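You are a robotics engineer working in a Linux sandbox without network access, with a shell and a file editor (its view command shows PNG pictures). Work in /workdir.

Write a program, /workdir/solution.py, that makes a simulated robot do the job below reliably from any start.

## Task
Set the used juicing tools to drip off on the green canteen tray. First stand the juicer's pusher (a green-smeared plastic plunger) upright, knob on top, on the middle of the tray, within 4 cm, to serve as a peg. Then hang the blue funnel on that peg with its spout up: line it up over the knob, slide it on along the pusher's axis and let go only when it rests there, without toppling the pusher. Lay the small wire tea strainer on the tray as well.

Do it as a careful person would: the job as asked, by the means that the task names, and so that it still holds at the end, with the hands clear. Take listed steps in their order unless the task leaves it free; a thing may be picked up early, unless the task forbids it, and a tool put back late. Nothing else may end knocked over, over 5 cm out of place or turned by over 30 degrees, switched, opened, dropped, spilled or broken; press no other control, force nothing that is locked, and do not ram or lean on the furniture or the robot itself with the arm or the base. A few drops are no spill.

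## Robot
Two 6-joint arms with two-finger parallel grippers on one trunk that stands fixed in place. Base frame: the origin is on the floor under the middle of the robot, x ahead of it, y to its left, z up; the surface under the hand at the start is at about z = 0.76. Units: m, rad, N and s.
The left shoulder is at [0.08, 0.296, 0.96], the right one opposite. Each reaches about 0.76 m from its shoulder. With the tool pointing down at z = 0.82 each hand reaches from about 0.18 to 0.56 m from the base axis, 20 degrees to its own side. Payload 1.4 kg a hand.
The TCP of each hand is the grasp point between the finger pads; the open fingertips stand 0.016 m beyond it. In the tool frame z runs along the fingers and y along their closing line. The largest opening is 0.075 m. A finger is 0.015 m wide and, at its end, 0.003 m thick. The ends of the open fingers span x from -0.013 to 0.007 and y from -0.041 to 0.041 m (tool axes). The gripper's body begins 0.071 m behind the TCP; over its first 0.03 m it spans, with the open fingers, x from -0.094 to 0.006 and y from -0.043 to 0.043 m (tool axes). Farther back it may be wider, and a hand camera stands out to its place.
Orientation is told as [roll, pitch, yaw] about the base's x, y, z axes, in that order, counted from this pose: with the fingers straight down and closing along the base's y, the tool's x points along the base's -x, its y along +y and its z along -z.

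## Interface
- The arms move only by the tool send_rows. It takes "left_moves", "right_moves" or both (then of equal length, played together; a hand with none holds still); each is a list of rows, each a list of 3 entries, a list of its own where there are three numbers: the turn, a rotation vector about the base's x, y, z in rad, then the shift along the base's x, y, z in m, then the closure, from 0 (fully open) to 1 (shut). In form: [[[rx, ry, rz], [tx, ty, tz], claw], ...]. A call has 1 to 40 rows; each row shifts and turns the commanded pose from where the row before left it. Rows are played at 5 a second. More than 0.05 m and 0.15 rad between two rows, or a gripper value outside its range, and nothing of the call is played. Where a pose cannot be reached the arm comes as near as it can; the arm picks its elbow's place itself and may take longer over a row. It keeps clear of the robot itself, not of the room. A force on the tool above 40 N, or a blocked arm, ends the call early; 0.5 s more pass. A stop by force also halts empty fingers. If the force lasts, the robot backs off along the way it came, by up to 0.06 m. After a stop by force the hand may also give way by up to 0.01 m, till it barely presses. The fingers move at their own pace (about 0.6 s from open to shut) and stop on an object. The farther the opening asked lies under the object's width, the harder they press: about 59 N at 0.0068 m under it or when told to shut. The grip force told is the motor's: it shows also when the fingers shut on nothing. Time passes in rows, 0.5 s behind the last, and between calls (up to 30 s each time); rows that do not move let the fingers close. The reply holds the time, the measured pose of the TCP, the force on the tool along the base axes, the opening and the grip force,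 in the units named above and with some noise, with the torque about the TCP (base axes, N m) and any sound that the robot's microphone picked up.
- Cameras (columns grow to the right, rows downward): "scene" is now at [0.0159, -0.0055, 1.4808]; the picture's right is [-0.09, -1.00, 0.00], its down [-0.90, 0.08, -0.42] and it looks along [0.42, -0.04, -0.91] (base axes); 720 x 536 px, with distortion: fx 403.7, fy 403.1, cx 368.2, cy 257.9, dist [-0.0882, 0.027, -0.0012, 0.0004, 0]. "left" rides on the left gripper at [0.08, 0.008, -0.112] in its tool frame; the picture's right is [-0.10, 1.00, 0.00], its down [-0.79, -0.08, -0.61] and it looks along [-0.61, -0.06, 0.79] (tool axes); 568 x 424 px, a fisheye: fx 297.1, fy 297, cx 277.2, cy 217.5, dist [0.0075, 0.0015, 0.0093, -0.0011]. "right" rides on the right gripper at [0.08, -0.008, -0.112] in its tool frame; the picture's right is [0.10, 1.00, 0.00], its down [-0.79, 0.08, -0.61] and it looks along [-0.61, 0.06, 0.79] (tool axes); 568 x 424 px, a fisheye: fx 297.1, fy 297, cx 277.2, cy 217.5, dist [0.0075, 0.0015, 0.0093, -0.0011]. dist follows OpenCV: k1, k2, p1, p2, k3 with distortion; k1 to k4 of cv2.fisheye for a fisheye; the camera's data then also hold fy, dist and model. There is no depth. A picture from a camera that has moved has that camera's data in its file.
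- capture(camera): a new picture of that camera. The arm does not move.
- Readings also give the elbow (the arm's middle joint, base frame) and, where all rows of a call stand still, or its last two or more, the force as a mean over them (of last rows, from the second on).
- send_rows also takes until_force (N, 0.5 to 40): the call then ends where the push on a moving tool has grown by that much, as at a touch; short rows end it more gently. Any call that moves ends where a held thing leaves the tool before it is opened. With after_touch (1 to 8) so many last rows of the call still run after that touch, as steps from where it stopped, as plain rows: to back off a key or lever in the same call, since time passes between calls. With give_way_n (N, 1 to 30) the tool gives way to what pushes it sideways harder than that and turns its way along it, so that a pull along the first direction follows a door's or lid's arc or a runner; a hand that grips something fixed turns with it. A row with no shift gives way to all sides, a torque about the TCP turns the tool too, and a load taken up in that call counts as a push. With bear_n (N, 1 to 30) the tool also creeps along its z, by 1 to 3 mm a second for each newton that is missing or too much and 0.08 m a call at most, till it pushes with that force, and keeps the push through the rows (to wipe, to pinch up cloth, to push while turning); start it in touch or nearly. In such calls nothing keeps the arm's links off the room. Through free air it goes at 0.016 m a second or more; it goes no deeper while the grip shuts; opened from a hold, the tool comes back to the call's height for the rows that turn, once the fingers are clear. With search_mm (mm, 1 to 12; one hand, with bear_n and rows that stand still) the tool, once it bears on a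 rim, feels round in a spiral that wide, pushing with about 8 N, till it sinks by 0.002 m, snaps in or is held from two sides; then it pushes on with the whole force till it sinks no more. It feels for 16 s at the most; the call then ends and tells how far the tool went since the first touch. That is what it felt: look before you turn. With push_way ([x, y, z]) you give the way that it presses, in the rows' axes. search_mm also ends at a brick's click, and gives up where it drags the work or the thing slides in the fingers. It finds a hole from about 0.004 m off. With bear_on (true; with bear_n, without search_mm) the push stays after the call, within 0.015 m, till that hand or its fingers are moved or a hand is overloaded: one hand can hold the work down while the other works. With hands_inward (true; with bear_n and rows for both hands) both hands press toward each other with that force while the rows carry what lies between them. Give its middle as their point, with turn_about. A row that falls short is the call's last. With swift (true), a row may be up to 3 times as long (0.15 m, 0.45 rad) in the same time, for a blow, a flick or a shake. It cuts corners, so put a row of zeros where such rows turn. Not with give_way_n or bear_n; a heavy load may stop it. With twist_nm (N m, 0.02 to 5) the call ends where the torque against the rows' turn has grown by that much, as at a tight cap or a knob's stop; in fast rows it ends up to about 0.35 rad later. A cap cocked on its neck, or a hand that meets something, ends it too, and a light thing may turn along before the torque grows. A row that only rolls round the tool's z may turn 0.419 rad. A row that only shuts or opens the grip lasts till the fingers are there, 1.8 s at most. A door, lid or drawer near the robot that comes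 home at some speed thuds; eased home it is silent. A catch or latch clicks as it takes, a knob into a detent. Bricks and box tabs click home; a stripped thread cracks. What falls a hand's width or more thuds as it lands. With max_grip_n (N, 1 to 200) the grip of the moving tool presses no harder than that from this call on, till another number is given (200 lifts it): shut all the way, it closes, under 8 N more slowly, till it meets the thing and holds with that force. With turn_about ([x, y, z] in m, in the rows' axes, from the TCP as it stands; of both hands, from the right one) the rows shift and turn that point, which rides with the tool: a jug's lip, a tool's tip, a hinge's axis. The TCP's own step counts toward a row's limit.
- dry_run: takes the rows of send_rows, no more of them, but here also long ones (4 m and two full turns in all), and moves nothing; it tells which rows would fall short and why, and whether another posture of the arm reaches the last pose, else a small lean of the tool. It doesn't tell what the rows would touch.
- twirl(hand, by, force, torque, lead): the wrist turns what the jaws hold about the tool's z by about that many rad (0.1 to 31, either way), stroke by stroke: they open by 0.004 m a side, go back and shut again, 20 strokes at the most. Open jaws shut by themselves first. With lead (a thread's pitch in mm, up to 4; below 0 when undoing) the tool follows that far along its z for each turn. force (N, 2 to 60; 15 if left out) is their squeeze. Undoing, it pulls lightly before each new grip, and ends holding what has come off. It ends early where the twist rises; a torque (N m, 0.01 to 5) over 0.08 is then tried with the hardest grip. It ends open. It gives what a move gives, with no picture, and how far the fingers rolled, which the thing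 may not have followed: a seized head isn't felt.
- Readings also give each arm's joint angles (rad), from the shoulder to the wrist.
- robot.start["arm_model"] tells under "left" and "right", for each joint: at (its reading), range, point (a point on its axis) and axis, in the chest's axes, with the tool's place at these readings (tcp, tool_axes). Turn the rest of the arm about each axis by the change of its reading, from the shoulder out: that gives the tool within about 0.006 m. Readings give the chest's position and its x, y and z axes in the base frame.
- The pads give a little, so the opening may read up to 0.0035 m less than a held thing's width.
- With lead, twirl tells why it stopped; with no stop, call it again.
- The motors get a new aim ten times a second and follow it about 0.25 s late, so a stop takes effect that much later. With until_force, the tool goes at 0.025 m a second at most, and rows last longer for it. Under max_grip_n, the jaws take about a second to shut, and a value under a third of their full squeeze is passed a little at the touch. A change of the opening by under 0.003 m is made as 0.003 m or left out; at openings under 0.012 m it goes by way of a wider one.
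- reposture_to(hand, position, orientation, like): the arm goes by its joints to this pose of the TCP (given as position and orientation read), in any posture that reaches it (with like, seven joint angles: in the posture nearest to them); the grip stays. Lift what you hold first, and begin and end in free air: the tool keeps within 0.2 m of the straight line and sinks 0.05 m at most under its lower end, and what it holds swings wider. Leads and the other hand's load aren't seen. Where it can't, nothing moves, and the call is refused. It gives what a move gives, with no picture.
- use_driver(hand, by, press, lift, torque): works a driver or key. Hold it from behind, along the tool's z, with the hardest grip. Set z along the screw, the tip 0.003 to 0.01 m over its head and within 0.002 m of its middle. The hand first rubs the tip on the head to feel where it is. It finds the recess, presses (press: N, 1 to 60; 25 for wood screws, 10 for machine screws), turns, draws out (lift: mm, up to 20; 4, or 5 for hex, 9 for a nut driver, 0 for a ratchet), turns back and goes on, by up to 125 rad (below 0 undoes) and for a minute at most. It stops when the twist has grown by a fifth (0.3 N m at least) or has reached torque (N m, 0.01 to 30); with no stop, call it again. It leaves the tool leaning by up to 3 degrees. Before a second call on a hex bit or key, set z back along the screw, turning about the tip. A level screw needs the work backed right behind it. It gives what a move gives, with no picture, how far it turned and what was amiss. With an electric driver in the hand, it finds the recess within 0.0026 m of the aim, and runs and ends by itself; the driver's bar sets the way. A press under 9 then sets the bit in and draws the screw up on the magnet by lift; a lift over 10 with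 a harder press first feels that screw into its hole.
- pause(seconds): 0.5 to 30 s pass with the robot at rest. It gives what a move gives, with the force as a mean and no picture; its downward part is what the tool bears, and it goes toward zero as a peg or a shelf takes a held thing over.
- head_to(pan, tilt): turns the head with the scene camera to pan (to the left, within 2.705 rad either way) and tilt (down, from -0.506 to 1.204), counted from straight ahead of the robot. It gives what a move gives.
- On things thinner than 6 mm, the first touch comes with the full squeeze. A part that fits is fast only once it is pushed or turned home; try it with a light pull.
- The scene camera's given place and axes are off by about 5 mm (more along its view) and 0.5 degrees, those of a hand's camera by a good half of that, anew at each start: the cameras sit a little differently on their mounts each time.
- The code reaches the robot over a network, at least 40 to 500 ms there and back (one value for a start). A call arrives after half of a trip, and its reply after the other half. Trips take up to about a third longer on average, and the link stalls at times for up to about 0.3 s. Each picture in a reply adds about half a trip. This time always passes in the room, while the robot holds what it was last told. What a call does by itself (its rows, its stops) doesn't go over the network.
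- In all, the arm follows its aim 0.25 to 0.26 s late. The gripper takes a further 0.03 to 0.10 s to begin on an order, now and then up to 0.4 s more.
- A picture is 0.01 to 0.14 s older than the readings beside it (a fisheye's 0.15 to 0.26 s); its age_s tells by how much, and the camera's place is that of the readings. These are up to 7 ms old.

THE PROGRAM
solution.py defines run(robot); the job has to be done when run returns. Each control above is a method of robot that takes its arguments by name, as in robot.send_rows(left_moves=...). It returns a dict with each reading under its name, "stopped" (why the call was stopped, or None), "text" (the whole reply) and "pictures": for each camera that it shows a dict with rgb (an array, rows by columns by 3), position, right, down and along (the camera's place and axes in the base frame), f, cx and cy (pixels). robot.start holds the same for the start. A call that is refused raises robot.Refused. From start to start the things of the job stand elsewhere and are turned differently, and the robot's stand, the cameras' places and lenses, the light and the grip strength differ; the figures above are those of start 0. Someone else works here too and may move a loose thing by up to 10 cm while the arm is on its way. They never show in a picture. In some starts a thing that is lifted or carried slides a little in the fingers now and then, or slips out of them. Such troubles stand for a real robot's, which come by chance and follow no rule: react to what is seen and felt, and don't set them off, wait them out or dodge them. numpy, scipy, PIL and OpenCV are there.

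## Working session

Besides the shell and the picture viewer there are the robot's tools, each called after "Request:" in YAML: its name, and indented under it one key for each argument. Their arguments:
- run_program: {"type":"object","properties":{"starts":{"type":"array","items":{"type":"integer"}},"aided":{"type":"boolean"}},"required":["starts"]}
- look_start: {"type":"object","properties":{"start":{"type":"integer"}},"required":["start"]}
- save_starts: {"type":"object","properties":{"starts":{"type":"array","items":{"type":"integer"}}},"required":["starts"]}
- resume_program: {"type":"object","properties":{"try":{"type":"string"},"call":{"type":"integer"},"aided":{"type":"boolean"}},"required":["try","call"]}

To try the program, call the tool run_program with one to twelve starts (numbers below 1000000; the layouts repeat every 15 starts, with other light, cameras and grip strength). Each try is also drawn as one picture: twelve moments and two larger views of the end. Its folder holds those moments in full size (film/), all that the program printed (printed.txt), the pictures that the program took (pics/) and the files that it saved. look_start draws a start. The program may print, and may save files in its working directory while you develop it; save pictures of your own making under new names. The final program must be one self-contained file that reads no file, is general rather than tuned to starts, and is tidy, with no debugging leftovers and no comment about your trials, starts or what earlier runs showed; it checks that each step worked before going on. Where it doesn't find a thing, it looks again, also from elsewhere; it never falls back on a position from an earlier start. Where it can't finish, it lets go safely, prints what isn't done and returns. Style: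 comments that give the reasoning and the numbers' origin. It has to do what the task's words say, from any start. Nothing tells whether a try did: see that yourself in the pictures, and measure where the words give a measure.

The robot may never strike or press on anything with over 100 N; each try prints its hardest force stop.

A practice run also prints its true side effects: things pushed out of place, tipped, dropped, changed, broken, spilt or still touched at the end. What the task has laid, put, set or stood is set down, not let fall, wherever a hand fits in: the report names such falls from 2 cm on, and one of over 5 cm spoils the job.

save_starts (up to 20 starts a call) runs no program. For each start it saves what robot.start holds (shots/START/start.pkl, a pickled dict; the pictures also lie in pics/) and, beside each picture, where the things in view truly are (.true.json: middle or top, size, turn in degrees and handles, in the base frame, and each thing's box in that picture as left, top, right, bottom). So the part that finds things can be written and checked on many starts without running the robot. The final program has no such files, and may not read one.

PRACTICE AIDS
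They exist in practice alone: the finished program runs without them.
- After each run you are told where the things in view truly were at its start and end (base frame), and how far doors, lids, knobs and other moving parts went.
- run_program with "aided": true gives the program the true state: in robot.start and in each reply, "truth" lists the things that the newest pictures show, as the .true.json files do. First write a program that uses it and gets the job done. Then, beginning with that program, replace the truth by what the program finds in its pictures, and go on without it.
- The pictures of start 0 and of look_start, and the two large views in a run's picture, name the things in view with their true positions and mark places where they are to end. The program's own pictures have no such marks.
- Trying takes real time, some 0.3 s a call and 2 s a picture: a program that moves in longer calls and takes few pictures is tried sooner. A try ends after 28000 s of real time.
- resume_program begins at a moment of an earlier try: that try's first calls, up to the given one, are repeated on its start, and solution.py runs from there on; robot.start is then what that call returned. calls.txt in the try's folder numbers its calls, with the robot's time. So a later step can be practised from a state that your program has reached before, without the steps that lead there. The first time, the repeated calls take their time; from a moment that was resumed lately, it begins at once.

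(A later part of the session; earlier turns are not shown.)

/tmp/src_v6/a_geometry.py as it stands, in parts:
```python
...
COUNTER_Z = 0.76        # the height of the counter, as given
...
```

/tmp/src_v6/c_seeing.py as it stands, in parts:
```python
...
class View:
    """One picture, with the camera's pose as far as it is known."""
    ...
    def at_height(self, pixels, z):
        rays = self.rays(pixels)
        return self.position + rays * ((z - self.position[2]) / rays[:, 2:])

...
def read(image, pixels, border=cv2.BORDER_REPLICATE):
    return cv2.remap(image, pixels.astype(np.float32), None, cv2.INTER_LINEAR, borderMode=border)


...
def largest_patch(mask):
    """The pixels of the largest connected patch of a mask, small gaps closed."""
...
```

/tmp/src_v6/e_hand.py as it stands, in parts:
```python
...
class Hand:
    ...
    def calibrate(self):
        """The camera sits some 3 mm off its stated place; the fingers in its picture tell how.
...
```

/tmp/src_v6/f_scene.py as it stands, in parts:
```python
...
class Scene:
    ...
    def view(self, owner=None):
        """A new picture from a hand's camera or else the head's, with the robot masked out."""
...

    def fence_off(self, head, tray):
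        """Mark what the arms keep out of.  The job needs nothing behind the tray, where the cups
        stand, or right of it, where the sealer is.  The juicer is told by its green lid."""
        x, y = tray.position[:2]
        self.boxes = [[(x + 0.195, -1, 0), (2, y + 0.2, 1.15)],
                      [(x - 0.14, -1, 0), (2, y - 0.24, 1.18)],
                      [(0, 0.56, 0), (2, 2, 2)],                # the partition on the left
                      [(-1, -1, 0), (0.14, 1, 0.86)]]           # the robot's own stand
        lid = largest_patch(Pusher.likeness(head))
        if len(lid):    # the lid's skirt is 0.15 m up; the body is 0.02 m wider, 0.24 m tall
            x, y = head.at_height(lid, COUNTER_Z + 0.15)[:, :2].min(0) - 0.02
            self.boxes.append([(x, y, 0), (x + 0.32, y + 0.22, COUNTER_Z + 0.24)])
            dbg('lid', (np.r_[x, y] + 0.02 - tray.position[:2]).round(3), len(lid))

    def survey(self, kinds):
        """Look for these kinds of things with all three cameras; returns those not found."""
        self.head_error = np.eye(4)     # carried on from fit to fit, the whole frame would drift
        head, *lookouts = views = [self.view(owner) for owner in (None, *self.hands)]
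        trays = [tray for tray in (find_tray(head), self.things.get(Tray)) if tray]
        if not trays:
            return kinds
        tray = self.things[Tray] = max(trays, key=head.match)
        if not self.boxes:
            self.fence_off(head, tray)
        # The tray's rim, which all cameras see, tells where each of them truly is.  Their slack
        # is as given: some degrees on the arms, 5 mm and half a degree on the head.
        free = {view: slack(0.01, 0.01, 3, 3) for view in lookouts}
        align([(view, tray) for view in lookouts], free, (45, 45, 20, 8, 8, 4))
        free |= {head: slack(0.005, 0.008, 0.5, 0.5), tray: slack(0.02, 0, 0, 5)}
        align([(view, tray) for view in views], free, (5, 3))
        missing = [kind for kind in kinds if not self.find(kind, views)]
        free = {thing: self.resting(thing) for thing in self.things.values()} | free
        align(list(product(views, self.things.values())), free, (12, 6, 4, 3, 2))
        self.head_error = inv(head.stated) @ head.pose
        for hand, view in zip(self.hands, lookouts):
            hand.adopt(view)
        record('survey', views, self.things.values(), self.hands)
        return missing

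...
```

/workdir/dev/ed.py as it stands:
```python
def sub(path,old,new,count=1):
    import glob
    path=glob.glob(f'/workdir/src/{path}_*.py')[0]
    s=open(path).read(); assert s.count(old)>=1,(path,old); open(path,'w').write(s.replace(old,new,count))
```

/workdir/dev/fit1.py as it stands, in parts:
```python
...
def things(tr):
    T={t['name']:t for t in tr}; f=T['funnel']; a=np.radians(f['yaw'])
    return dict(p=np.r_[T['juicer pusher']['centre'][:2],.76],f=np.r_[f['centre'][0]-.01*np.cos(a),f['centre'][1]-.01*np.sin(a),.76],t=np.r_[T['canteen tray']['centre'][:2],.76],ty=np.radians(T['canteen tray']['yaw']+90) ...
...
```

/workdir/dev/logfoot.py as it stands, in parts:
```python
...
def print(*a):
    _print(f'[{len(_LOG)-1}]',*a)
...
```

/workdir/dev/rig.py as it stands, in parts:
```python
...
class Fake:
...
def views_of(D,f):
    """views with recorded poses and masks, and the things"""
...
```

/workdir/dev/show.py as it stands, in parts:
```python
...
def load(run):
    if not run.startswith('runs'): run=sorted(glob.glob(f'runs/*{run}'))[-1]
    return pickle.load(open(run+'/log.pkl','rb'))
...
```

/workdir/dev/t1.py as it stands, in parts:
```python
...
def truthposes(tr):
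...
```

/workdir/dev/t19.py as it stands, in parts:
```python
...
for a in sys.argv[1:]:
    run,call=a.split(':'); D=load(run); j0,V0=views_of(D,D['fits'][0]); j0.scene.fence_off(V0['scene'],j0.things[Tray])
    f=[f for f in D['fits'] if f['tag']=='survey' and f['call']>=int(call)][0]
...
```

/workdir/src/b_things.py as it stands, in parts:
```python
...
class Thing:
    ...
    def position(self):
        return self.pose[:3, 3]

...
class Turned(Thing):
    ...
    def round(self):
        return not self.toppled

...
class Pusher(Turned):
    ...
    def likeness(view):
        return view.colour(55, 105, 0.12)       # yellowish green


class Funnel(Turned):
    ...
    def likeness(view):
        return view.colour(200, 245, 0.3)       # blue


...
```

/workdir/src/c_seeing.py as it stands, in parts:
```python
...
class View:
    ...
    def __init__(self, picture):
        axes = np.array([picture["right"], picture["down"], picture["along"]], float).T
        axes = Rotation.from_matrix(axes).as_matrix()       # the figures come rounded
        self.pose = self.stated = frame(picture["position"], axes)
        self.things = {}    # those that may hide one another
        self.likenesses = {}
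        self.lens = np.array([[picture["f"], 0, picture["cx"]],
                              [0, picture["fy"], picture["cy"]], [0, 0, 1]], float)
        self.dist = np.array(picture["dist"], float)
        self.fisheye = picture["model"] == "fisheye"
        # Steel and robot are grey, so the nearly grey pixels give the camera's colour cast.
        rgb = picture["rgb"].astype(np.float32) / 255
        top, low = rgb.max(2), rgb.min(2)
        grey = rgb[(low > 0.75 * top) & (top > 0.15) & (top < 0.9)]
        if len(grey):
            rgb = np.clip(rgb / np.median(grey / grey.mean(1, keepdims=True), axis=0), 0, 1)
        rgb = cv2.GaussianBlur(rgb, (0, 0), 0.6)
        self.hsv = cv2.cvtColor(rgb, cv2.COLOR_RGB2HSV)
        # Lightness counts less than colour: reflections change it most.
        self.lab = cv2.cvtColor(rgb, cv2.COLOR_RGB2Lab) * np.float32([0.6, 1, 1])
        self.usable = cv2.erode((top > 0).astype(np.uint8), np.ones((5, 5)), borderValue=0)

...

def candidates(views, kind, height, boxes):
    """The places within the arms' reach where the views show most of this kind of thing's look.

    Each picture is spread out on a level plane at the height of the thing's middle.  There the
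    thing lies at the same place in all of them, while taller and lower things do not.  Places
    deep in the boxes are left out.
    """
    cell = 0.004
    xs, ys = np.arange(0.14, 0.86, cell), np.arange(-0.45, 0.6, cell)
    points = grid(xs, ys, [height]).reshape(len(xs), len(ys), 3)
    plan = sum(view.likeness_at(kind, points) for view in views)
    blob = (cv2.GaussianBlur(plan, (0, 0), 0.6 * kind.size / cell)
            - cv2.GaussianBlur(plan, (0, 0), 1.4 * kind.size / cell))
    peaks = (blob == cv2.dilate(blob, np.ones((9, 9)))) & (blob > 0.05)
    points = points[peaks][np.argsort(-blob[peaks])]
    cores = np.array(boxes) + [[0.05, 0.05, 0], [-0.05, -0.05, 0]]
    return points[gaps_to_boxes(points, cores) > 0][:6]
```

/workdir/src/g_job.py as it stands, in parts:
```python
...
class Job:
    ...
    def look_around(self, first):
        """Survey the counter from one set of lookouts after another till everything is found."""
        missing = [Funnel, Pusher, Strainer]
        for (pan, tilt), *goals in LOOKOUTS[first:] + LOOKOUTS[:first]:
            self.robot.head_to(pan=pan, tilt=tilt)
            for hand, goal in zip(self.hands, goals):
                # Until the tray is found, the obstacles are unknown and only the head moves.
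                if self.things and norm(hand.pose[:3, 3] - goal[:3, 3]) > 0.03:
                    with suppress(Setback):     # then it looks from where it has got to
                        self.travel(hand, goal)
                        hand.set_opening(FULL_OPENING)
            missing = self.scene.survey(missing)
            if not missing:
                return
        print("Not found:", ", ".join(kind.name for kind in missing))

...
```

```bash
cd /workdir; python3 - <<'E'
exec(open('/workdir/dev/ed.py').read())
sub('c','''        # Steel and robot are grey, so the nearly grey pixels give the camera's colour cast.
        rgb = picture["rgb"].astype(np.float32) / 255
        top, low = rgb.max(2), rgb.min(2)
        grey = rgb[(low > 0.75 * top) & (top > 0.15) & (top < 0.9)]
''','''        # Steel and robot are grey, so they give the camera's colour cast.  However warm or cold
        # that is, their green stays about midway between red and blue, unlike a coloured thing's.
        rgb = picture["rgb"].astype(np.float32) / 255
        top, (red, green, blue) = rgb.max(2), cv2.split(rgb)
        grey = rgb[(np.abs((red + blue) / 2 - green) < 0.15 * green) & (top > 0.15) & (top < 0.9)]
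''')
sub('c','''def candidates(views''','''def find_fences(view, tray):
    """Boxes that the arms keep out of, or none if the juicer does not show.  The job needs
    nothing behind the tray, where the cups stand, or right of it, where the sealer is."""
    # The juicer is told by its green lid, whose skirt is 0.15 m up and covers some 10000 pixels.
    lid = largest_patch(Pusher.likeness(view))
    if len(lid) < 3000:
        return []
    (x, y), (lid_x, lid_y) = tray.position[:2], view.at_height(lid, COUNTER_Z + 0.15)[:, :2].min(0)
    dbg('lid', (np.r_[lid_x, lid_y] - tray.position[:2]).round(3), len(lid))
    return [[(lid_x - 0.02, lid_y - 0.02, 0), (lid_x + 0.3, lid_y + 0.2, COUNTER_Z + 0.24)],
            [(x + 0.195, -1, 0), (2, y + 0.2, 1.15)],
            [(x - 0.14, -1, 0), (2, y - 0.24, 1.18)],
            [(0, 0.56, 0), (2, 2, 2)],                  # the partition on the left
            [(-1, -1, 0), (0.14, 1, 0.86)]]             # the robot's own stand


def candidates(views''')
s=open('src/f_scene.py').read()
a=s.index('    def fence_off'); b=s.index('    def survey')
open('src/f_scene.py','w').write(s[:a]+s[b:])
sub('f','''        if not trays:
            return kinds
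        tray = self.things[Tray] = max(trays, key=head.match)
        if not self.boxes:
            self.fence_off(head, tray)
''','''        if trays and not self.boxes:
            self.boxes = find_fences(head, trays[0])
        if not self.boxes:
            return kinds
        tray = self.things[Tray] = max(trays, key=head.match)
''')
sub('g','''# Until the tray is found, the obstacles are unknown and only the head moves.
                if self.things and''','''# While the obstacles are unknown, only the head moves.
                if self.scene.boxes and''')
E
sed -i "s/j0.scene.fence_off(V0\['scene'\],j0.things\[Tray\])/j0.scene.boxes=find_fences(V0['scene'],j0.things[Tray])/" dev/*.py
cat > dev/t22.py <<'E'
"""t22.py GLOB : first survey under made-up casts and exposures"""
exec(open('dev/rig.py').read())
import os
Fake.Refused=Exception
GAINS=dict(none=(1,1,1),blue=(.95,1.37,1.58),orange=(1.3,1.0,.72),bright=(1.9,1.9,1.9),dark=(.5,.5,.5),green=(.95,1.06,.95),pink=(1.05,.95,1.05))
_v=View.__init__
def vi(s,p): _v(s,dict(p,rgb=np.clip(p['rgb']*np.array(G),0,255).astype(np.uint8)))
View.__init__=vi
def dbg(*a):
    if a[0]=='lid': print('lid',*a[1:],end=' ')
for run in sorted(glob.glob('runs/'+sys.argv[1])):
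    D=load(run)
    for name in sys.argv[2:]:
        G=GAINS[name]; f=D['fits'][0]; job,V=views_of(D,f); job.things.clear()
        for h in job.hands: h.error=np.eye(4); h.calibrate()
        print(run[5:],name,end=' ')
        miss=job.scene.survey([Funnel,Pusher,Strainer]); T=truthposes(D['log'][f['call']][2]['truth'])
        print('MISSING' if miss else '',*[k.name for k in miss],' '.join(f"{t.name[0]}{(1e3*(t.position-T[t.name][:3,3])).round(0)}" for t in job.things.values() if t.name in T))
E
(python3 dev/t22.py '014*' none; python3 dev/t22.py '012_start6[3-6]' blue orange bright dark green pink) > /tmp/o1.txt 2>&1 & python3 dev/t22.py '012_start7[0-3]' blue orange bright dark green pink > /tmp/o2.txt 2>&1; wait; cat /tmp/o1.txt /tmp/o2.txt
```

```text
014_start75 none lid [-0.053  0.436] 7745  f[ 2. -2.  0.] p[ 2. -2.  0.] s[ 1. -3.  0.]
012_start63 blue lid [-0.056  0.438] 9275  f[ 3. -2.  0.] p[ 4. -2.  0.] s[ 3. -1. -0.]
012_start63 orange lid [-0.057  0.438] 9357  f[ 4. -3.  0.] p[ 5. -3.  0.] s[ 4. -2. -0.]
012_start63 bright lid [-0.062 -0.041] 13716 MISSING pusher f[ 3. -6.  0.] s[  -3. -488.    0.]
012_start63 dark lid [-0.054  0.438] 8856  f[-1. -4.  0.] p[-1. -4.  0.] s[-0. -4. -0.]
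012_start63 green lid [-0.057  0.438] 9203  f[ 3. -3.  0.] p[ 4. -3.  0.] s[ 4. -3. -0.]
012_start63 pink lid [-0.057  0.438] 9106  f[ 4. -3.  0.] p[ 5. -3.  0.] s[ 4. -2. -0.]
012_start64 blue lid [-0.056  0.436] 8525  f[3. 5. 0.] p[3. 6. 0.] s[2. 5. 0.]
012_start64 orange lid [-0.054  0.437] 8414  f[3. 6. 0.] p[3. 6. 0.] s[2. 4. 0.]
012_start64 bright lid [-0.055  0.437] 8044  f[11.  9.  0.] p[14.  9.  0.] s[  -6. -379.   -0.]
012_start64 dark lid [-0.051  0.437] 7661  f[0. 5. 0.] p[-0.  6.  0.] s[-0.  4.  0.]
012_start64 green lid [-0.053  0.437] 8223  f[3. 6. 0.] p[3. 6. 0.] s[2. 4. 0.]
012_start64 pink lid [-0.053  0.437] 8368  f[3. 6. 0.] p[3. 6. 0.] s[2. 4. 0.]
012_start65 blue lid [-0.055  0.435] 7231  f[-2.  0.  0.] p[-2.  1.  0.] s[-3. -1. -0.]
012_start65 orange lid [-0.055  0.436] 7130  f[-2.  1.  0.] p[-2.  2.  0.] s[-2. -0. -0.]
012_start65 bright lid [-0.057  0.436] 6978 MISSING strainer f[7. 2. 0.] p[7. 3. 0.]
012_start65 dark lid [-0.054  0.436] 6491  f[-4.  1.  0.] p[-4.  2. -0.] s[-4.  0. -0.]
012_start65 green lid [-0.054  0.436] 6899  f[-2.  1.  0.] p[-2.  2.  0.] s[-2. -0. -0.]
012_start65 pink lid [-0.055  0.436] 7036  f[-2.  1.  0.] p[-2.  2.  0.] s[-2. -1. -0.]
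012_start66 blue lid [-0.052  0.431] 9775  f[4. 5. 0.] p[4. 3. 0.] s[6. 7. 0.]
012_start66 orange lid [-0.047  0.434] 9773  f[4. 4. 0.] p[4. 3. 0.] s[7. 7. 0.]
012_start66 bright lid [-0.05   0.418] 10689 MISSING strainer f[12.  5.  0.] p[18.  4.  0.]
012_start66 dark lid [-0.044  0.435] 8900  f[1. 4. 0.] p[ 0.  2. -0.] s[ 3.  7. -0.]
012_start66 green lid [-0.045  0.434] 9374  f[4. 4. 0.] p[ 4.  3. -0.] s[6. 7. 0.]
012_start66 pink lid [-0.045  0.434] 9401  f[4. 5. 0.] p[ 4.  3. -0.] s[6. 7. 0.]
012_start70 blue lid [-0.032  0.431] 8948  f[-5.  6.  0.] p[-6.  9.  0.] s[-4.  4. -0.]
012_start70 orange lid [-0.031  0.433] 8923  f[-5.  6.  0.] p[-6.  9.  0.] s[-4.  4. -0.]
012_start70 bright lid [-0.028  0.434] 7964 MISSING strainer f[-9.  6.  0.] p[-10.   9.   0.]
012_start70 dark lid [-0.03   0.433] 8059  f[-4.  7.  0.] p[-5. 11.  0.] s[-4.  6. -0.]
012_start70 green lid [-0.031  0.433] 8658  f[-5.  6.  0.] p[-6. 10.  0.] s[-4.  5. -0.]
012_start70 pink lid [-0.03   0.433] 8600  f[-5.  6.  0.] p[-6.  9.  0.] s[-5.  4. -0.]
012_start71 blue lid [-0.049  0.434] 8389  f[4. 3. 0.] p[4. 1. 0.] s[3. 4. 0.]
012_start71 orange lid [-0.049  0.434] 8444  f[5. 3. 0.] p[5. 2. 0.] s[4. 4. 0.]
012_start71 bright lid [-0.578  0.254] 11697  f[13.  5.  0.] p[15.  3.  0.] s[12.  7. -0.]
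012_start71 dark lid [-0.047  0.435] 7746  f[1. 3. 0.] p[0. 2. 0.] s[ 0.  4. -0.]
012_start71 green lid [-0.048  0.434] 8287  f[5. 3. 0.] p[5. 2. 0.] s[4. 4. 0.]
012_start71 pink lid [-0.048  0.435] 8315  f[4. 3. 0.] p[5. 2. 0.] s[ 4.  4. -0.]
012_start72 blue lid [-0.051  0.437] 12043  f[-10.   3.   0.] p[-10.   3.   0.] s[-10.   4.   0.]
012_start72 orange lid [-0.051  0.437] 12389  f[-10.   3.   0.] p[-10.   3.   0.] s[-10.   3.   0.]
012_start72 bright lid [-0.052  0.437] 12359  f[-10.   3.   0.] p[-9.  3.  0.] s[-10.   3.   0.]
012_start72 dark lid [-0.051  0.438] 10401  f[-9.  3.  0.] p[-9.  3.  0.] s[-9.  3. -0.]
012_start72 green lid [-0.051  0.437] 12153  f[-10.   3.   0.] p[-10.   3.   0.] s[-10.   3.   0.]
012_start72 pink lid [-0.051  0.437] 12148  f[-10.   3.   0.] p[-10.   3.   0.] s[-10.   3.   0.]
012_start73 blue lid [-0.046  0.433] 13258  f[ 4.  2. -0.] p[ 4. -0.  0.] s[ 4.  4. -0.]
012_start73 orange lid [-0.046  0.433] 13512  f[3. 2. 0.] p[ 2. -0. -0.] s[ 3.  4. -0.]
012_start73 bright lid [-0.045  0.433] 13044 MISSING pusher strainer f[-3.  2.  0.]
012_start73 dark lid [-0.045  0.434] 11818  f[4. 1. 0.] p[ 3. -0.  0.] s[ 4.  3. -0.]
012_start73 green lid [-0.045  0.433] 13577  f[ 3.  2. -0.] p[ 2.  0. -0.] s[ 3.  5. -0.]
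012_start73 pink lid [-0.045  0.433] 13323  f[ 3.  2. -0.] p[ 2. -0. -0.] s[ 3.  4. -0.]
```

```bash
cd /workdir && ls && wc -l src/*.py && cat dev/t22.py && cat dev/build.py
```

```text
dev
pics
runs
shots
solution.py
src
start0
  116 src/a_geometry.py
  296 src/b_things.py
  298 src/c_seeing.py
  148 src/d_planning.py
  155 src/e_hand.py
  168 src/f_scene.py
  322 src/g_job.py
 1503 total
"""t22.py GLOB : first survey under made-up casts and exposures"""
exec(open('dev/rig.py').read())
import os
Fake.Refused=Exception
GAINS=dict(none=(1,1,1),blue=(.95,1.37,1.58),orange=(1.3,1.0,.72),bright=(1.9,1.9,1.9),dark=(.5,.5,.5),green=(.95,1.06,.95),pink=(1.05,.95,1.05))
_v=View.__init__
def vi(s,p): _v(s,dict(p,rgb=np.clip(p['rgb']*np.array(G),0,255).astype(np.uint8)))
View.__init__=vi
def dbg(*a):
    if a[0]=='lid': print('lid',*a[1:],end=' ')
for run in sorted(glob.glob('runs/'+sys.argv[1])):
    D=load(run)
    for name in sys.argv[2:]:
        G=GAINS[name]; f=D['fits'][0]; job,V=views_of(D,f); job.things.clear()
        for h in job.hands: h.error=np.eye(4); h.calibrate()
        print(run[5:],name,end=' ')
        miss=job.scene.survey([Funnel,Pusher,Strainer]); T=truthposes(D['log'][f['call']][2]['truth'])
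        print('MISSING' if miss else '',*[k.name for k in miss],' '.join(f"{t.name[0]}{(1e3*(t.position-T[t.name][:3,3])).round(0)}" for t in job.things.values() if t.name in T))
import sys,glob,re
parts=sorted(glob.glob('src/[a-z]_*.py'))
s=''.join(open(p).read() for p in parts)
if len(sys.argv)>1:
    for f in sys.argv[1:]: s+='\n\n'+open(f).read()
else:
    s=''.join(l for l in s.splitlines(True) if not re.match(r'\s*(dbg|record)\(',l))
    for i,l in enumerate(s.splitlines(),1):
        if len(l)>100: print('long',i,l)
open('solution.py','w').write(s); print(len(s.splitlines()),'lines')
```

```bash
cd /workdir && cat src/c_seeing.py
```

```text
# ---------------------------------------------------------------------------------------------
# Seeing: the contours of the shapes are fitted to the edges in the pictures

class View:
    """One picture, with the camera's pose as far as it is known."""

    def __init__(self, picture):
        axes = np.array([picture["right"], picture["down"], picture["along"]], float).T
        axes = Rotation.from_matrix(axes).as_matrix()       # the figures come rounded
        self.pose = self.stated = frame(picture["position"], axes)
        self.things = {}    # those that may hide one another
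        self.likenesses = {}
        self.lens = np.array([[picture["f"], 0, picture["cx"]],
                              [0, picture["fy"], picture["cy"]], [0, 0, 1]], float)
        self.dist = np.array(picture["dist"], float)
        self.fisheye = picture["model"] == "fisheye"
        # Steel and robot are grey, so they give the camera's colour cast.  However warm or cold
        # that is, their green stays about midway between red and blue, unlike a coloured thing's.
        rgb = picture["rgb"].astype(np.float32) / 255
        top, (red, green, blue) = rgb.max(2), cv2.split(rgb)
        grey = rgb[(np.abs((red + blue) / 2 - green) < 0.15 * green) & (top > 0.15) & (top < 0.9)]
        if len(grey):
            rgb = np.clip(rgb / np.median(grey / grey.mean(1, keepdims=True), axis=0), 0, 1)
        rgb = cv2.GaussianBlur(rgb, (0, 0), 0.6)
        self.hsv = cv2.cvtColor(rgb, cv2.COLOR_RGB2HSV)
        # Lightness counts less than colour: reflections change it most.
        self.lab = cv2.cvtColor(rgb, cv2.COLOR_RGB2Lab) * np.float32([0.6, 1, 1])
        self.usable = cv2.erode((top > 0).astype(np.uint8), np.ones((5, 5)), borderValue=0)

    @property
    def position(self):
        return self.pose[:3, 3]

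    def colour(self, low_hue, high_hue, saturation):
        """Where the hue (degrees) is in this range, and the picture is bright enough to tell."""
        h, s, v = cv2.split(self.hsv)
        return np.float32((h > low_hue) & (h < high_hue) & (s > saturation) & (v > 0.12))

    def likeness_at(self, kind, points):
        """How much the picture looks like this kind of thing at the points, from 0 to 1."""
        if kind not in self.likenesses:
            self.likenesses[kind] = kind.likeness(self) * self.usable
        return read(self.likenesses[kind], self.project(np.array(points, ndmin=3)),
                    cv2.BORDER_CONSTANT)

    def project(self, points):
        x, y, z = np.moveaxis((points - self.position) @ self.pose[:3, :3], -1, 0)
        k = self.dist
        if self.fisheye:
            radius = np.hypot(x, y) + 1e-12
            angle = np.arctan2(radius, z)
            scale = angle * np.polyval([*k[::-1], 1], np.minimum(angle, 1.4) ** 2) / radius
            u, v = x * scale, y * scale
        else:
            x, y = x / np.maximum(z, 1e-3), y / np.maximum(z, 1e-3)
            square = x * x + y * y
            scale = np.polyval([k[4], k[1], k[0], 1], np.minimum(square, 2))
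            u = x * scale + 2 * k[2] * x * y + k[3] * (square + 2 * x * x)
            v = y * scale + 2 * k[3] * x * y + k[2] * (square + 2 * y * y)
        return np.stack([u, v], -1) * self.lens[[0, 1], [0, 1]] + self.lens[:2, 2]

    def rays(self, pixels):
        undistort = cv2.fisheye.undistortPoints if self.fisheye else cv2.undistortPoints
        flat = undistort(np.reshape(pixels, (-1, 1, 2)).astype(float), self.lens, self.dist)
        rays = np.c_[flat[:, 0], np.ones(len(flat))] @ self.pose[:3, :3].T
        return rays / norm(rays, axis=1)[:, None]

    def at_height(self, pixels, z):
        rays = self.rays(pixels)
        return self.position + rays * ((z - self.position[2]) / rays[:, 2:])

    def mask_fingers(self, fingers):
        """Leave out what the fingers hide, with a margin of 4 pixels."""
        for edges in fingers.edges:
            corners = self.project(placed(fingers.pose, np.concatenate(edges)))
            hull = cv2.convexHull(corners.round().astype(np.int32))
            cv2.fillConvexPoly(self.usable, hull, 0)
            cv2.polylines(self.usable, [hull], True, 0, 8)

    def mask_balls(self, balls):
        """Leave out what these balls hide."""
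        for ball in balls:
            way = ball[:3] - self.position
            if way @ self.pose[:3, 2] > 1.5 * ball[3]:
                across = np.linalg.svd(way[None])[2][1:]
                rim = self.project(ball[:3] + ring(ball[3], 0, 12)[:, :2] @ across)
                cv2.fillConvexPoly(self.usable, rim.round().astype(np.int32), 0)

    def outline(self, thing):
        """The thing's contour in view: points (own frame), pixels, outward normals (picture)."""
        metres_per_pixel = norm(thing.position - self.position) / self.lens[0, 0]
        eye = placed(inv(thing.pose), self.position)
        points, ways = thing.contour(eye, np.clip(2.5 * metres_per_pixel, 0.002, 0.004))
        pixels = self.project(placed(thing.pose, points))
        ways = self.project(placed(thing.pose, points + 1e-4 * ways)) - pixels
        normals = np.c_[-ways[:, 1], ways[:, 0]] / (norm(ways, axis=1)[:, None] + 1e-12)
        seen = read(self.usable, pixels[None], cv2.BORDER_CONSTANT)[0] > 0
        for solid in self.things.values():
            if isinstance(solid, Turned) and solid is not thing:
                back = inv(solid.pose)
                seen &= ~solid.hides(placed(back @ thing.pose, points), placed(back, self.position))
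        return points[seen], pixels[seen], normals[seen]

    def contrast(self, thing, pixels, normals):
        """How strongly the picture shows a contour of the thing across the normals there."""
        def fall(inner, outer):
            change = (read(self.lab, pixels + inner * normals)
                      - read(self.lab, pixels + outer * normals))
            return norm(change, axis=-1) if thing.tint is None else change @ thing.tint

        if thing.wires:     # a wire is brighter or darker than both its sides
            scale = self.lens[0, 0] / norm(thing.position - self.position)
            return np.max([fall(0, -half) + fall(0, half) - fall(-half, half)
                           for half in 1 + scale * np.array(thing.wires)], axis=0) / 2
        return np.maximum(fall(-0.6, 0.6), 0)

    def best_shift(self, thing, span):
        """The shift (pixels, up to span) that lays the contour best on the picture, and the
        match there: 0 for no edge at all, towards 1 for a sharp one all along."""
        _, pixels, normals = self.outline(thing)
        if len(pixels) == 0:
            return np.zeros(2), 0.0
        steps = 1.5 * np.arange(-(span // 1.5), span // 1.5 + 1)
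        shifts, stride = grid(steps, steps), 1 + len(pixels) // 150
        moved, normals = pixels[::stride] + shifts[:, None], normals[::stride]
        # An edge that crosses the contour is no evidence for it.
        strength = np.maximum(self.contrast(thing, moved, normals)
                              - self.contrast(Thing, moved, normals[:, ::-1] * [1, -1]), 0)
        # A contrast of 2, a little above the grain, counts half; under 30 points prove little.
        match = (strength / (strength + 2)).sum(1) / max(len(normals), 30)
        best = np.argmax(match * (1 - 0.15 * (norm(shifts, axis=1) / (span + 1)) ** 2))
        return shifts[best], match[best]

    def match(self, thing):
        return self.best_shift(thing, 0)[1]

    def find_edges(self, thing, reach):
        """For each contour point the best edge within reach (pixels), and a weight for it.

        Over a long reach single points go astray, so the contour is first shifted as a whole.
        """
        points, pixels, normals = self.outline(thing)
        if len(points) == 0:
            return points, pixels, normals, np.zeros(0)
        belief = 1
        if reach > 8:
            shift, match = self.best_shift(thing, reach)
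            pixels, reach, belief = pixels + shift, reach // 4 + 1, match > thing.least_match
        offsets = np.arange(-reach - 0.5, reach + 0.6, 0.5)
        across = pixels + offsets[:, None, None] * normals
        along = normals[:, ::-1] * [1, -1]
        strength = np.mean([self.contrast(thing, across + k * along, normals)
                            for k in (-1.5, 0, 1.5)], axis=0)
        before, here, after = strength[:-2], strength[1:-1], strength[2:]
        weight = belief * here / (here + 3) * ((here > before) & (here >= after))
        best = (weight * np.exp(-0.7 * (offsets[1:-1, None] / reach) ** 2)).argmax(0)
        pick = best, np.arange(len(points))
        summit = 0.25 * (before - after) / np.minimum(before - 2 * here + after, -1e-6)
        offset = offsets[best + 1] + np.clip(summit[pick], -0.25, 0.25)
        return points, pixels + offset[:, None] * normals, normals, weight[pick]


def read(image, pixels, border=cv2.BORDER_REPLICATE):
    return cv2.remap(image, pixels.astype(np.float32), None, cv2.INTER_LINEAR, borderMode=border)


def slack(shift, height, tilt, spin):
    """How far a pose may be off: level, in height (m), in tilt and round the vertical (deg).
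    It is kept as the stiffness of a spring that holds the pose."""
    spread = np.r_[shift, shift, height, np.array([tilt, tilt, spin]) * DEG]
    return np.diag(np.maximum(spread, 1e-5) ** -2)


def carried(thing):
    """The slack of a thing in the hand: that of the arm's readings, as given."""
    return slack(0.008, 0.008, 4, 0 if thing.round else 4)


def pinched(thing, tool):
    """The slack of a thing between the pads, which can slide and swing only along them."""
    axes = tool[:3, :3].T
    lever = np.cross(np.eye(3), thing.position - tool[:3, 3])
    at_tool = np.block([[axes, axes @ lever], [0 * axes, axes]])
    spread = np.r_[0.004, 0.001, 0.004, 2 * DEG, 4 * DEG, 2 * DEG]
    return at_tool.T @ np.diag(spread ** -2) @ at_tool


def align(pairs, free, reaches=(7, 5, 3, 3, 2)):
    """Correct the poses of the views and things in free (each with its slack) by least squares,
    so that for every (view, thing) of pairs the contour lies on the edges."""
    column = {body: slice(6 * i, 6 * i + 6) for i, body in enumerate(free)}
    expected = {body: body.pose for body in free}
    stiffness = block_diag(*free.values())
    for reach in reaches:
        matches = [(view, thing, *view.find_edges(thing, reach)) for view, thing in pairs]
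        for _ in range(3):
            normal = stiffness.copy()
            pull = stiffness @ np.concatenate([step_between(b.pose, expected[b]) for b in free])
            for view, thing, points, edges, normals, weight in matches:
                world = placed(thing.pose, points)
                probes = view.project(world + 1e-5 * np.eye(4, 3)[:, None])
                across = ((probes - edges) * normals).sum(2)
                miss, slope = across[3], (across[:3] - across[3]).T / 1e-5
                jacobian = np.zeros((len(points), len(pull)))
                for body, sign in ((thing, 1), (view, -1)):
                    if body in free:
                        moment = np.cross(world - body.position, slope)
                        jacobian[:, column[body]] = sign * np.c_[slope, moment]
                # Edges far from the contour belong to something else (Cauchy weights).
                trust = weight ** 2 / (1 + (3 * miss / reach) ** 2)
                normal += jacobian.T @ (jacobian * trust[:, None])
                pull -= jacobian.T @ (trust * miss)
            change = np.linalg.solve(normal, pull)
            for body in free:
                body.pose = stepped(body.pose, change[column[body]])


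def align_best(body, starts, pairs, free, reaches):
    """Align from each of these poses of one body, and keep the outcome that matches best.
    The first is the expected one, which wins unless another is better by more than the grain
    of a picture accounts for (0.04)."""
    before, outcomes = {each: each.pose for each in free}, []
    for start in starts:
        for each, pose in (before | {body: start}).items():
            each.pose = pose
        align(pairs, free, reaches)
        outcomes.append((sum(view.match(thing) for view, thing in pairs) - 0.04 * bool(outcomes),
                         {each: each.pose for each in free}))
    for each, pose in max(outcomes, key=lambda outcome: outcome[0])[1].items():
        each.pose = pose


def slide_onto_edges(view, thing, span):
    """Shift the thing level to where its contour fits the picture best; returns the match."""
    shift, match = view.best_shift(thing, span)
    middle = placed(thing.pose, thing.middle)
    thing.pose = shifted(thing.pose, view.at_height(view.project(middle) + shift, middle[2])[0]
                         - middle)
    return match


def largest_patch(mask):
    """The pixels of the largest connected patch of a mask, small gaps closed."""
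    mask = cv2.morphologyEx(mask.astype(np.uint8), cv2.MORPH_OPEN, np.ones((3, 3)))
    mask = cv2.morphologyEx(mask, cv2.MORPH_CLOSE, np.ones((5, 5)))
    count, labels, stats, _ = cv2.connectedComponentsWithStats(mask)
    if count < 2:
        return np.zeros((0, 2))
    return np.argwhere(labels == 1 + stats[1:, cv2.CC_STAT_AREA].argmax())[:, ::-1]


def find_tray(view):
    pixels = largest_patch(Tray.likeness(view))
    if len(pixels) < 3000:      # the tray covers some 25000 pixels of the head camera's picture
        return None
    points = view.at_height(pixels, COUNTER_Z + 0.02)
    middle, sides, angle = cv2.minAreaRect(points[:, :2].astype(np.float32))
    heading = ((angle + 90 * (sides[0] > sides[1]) + 90) % 180 - 90) * DEG
    tray = Tray(frame([*middle, COUNTER_Z], turn(heading * UP)))
    align([(view, tray)], {tray: slack(0.05, 0, 0, 10)}, (30, 30, 15, 8, 8, 4, 3))
    return tray if view.match(tray) > tray.sure_match else None


def find_fences(view, tray):
    """Boxes that the arms keep out of, or none if the juicer does not show.  The job needs
    nothing behind the tray, where the cups stand, or right of it, where the sealer is."""
    # The juicer is told by its green lid, whose skirt is 0.15 m up and covers some 10000 pixels.
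    lid = largest_patch(Pusher.likeness(view))
    if len(lid) < 3000:
        return []
    (x, y), (lid_x, lid_y) = tray.position[:2], view.at_height(lid, COUNTER_Z + 0.15)[:, :2].min(0)
    dbg('lid', (np.r_[lid_x, lid_y] - tray.position[:2]).round(3), len(lid))
    return [[(lid_x - 0.02, lid_y - 0.02, 0), (lid_x + 0.3, lid_y + 0.2, COUNTER_Z + 0.24)],
            [(x + 0.195, -1, 0), (2, y + 0.2, 1.15)],
            [(x - 0.14, -1, 0), (2, y - 0.24, 1.18)],
            [(0, 0.56, 0), (2, 2, 2)],                  # the partition on the left
            [(-1, -1, 0), (0.14, 1, 0.86)]]             # the robot's own stand


def candidates(views, kind, height, boxes):
    """The places within the arms' reach where the views show most of this kind of thing's look.

    Each picture is spread out on a level plane at the height of the thing's middle.  There the
    thing lies at the same place in all of them, while taller and lower things do not.  Places
    deep in the boxes are left out.
    """
    cell = 0.004
    xs, ys = np.arange(0.14, 0.86, cell), np.arange(-0.45, 0.6, cell)
    points = grid(xs, ys, [height]).reshape(len(xs), len(ys), 3)
    plan = sum(view.likeness_at(kind, points) for view in views)
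    blob = (cv2.GaussianBlur(plan, (0, 0), 0.6 * kind.size / cell)
            - cv2.GaussianBlur(plan, (0, 0), 1.4 * kind.size / cell))
    peaks = (blob == cv2.dilate(blob, np.ones((9, 9)))) & (blob > 0.05)
    points = points[peaks][np.argsort(-blob[peaks])]
    cores = np.array(boxes) + [[0.05, 0.05, 0], [-0.05, -0.05, 0]]
    return points[gaps_to_boxes(points, cores) > 0][:6]
```

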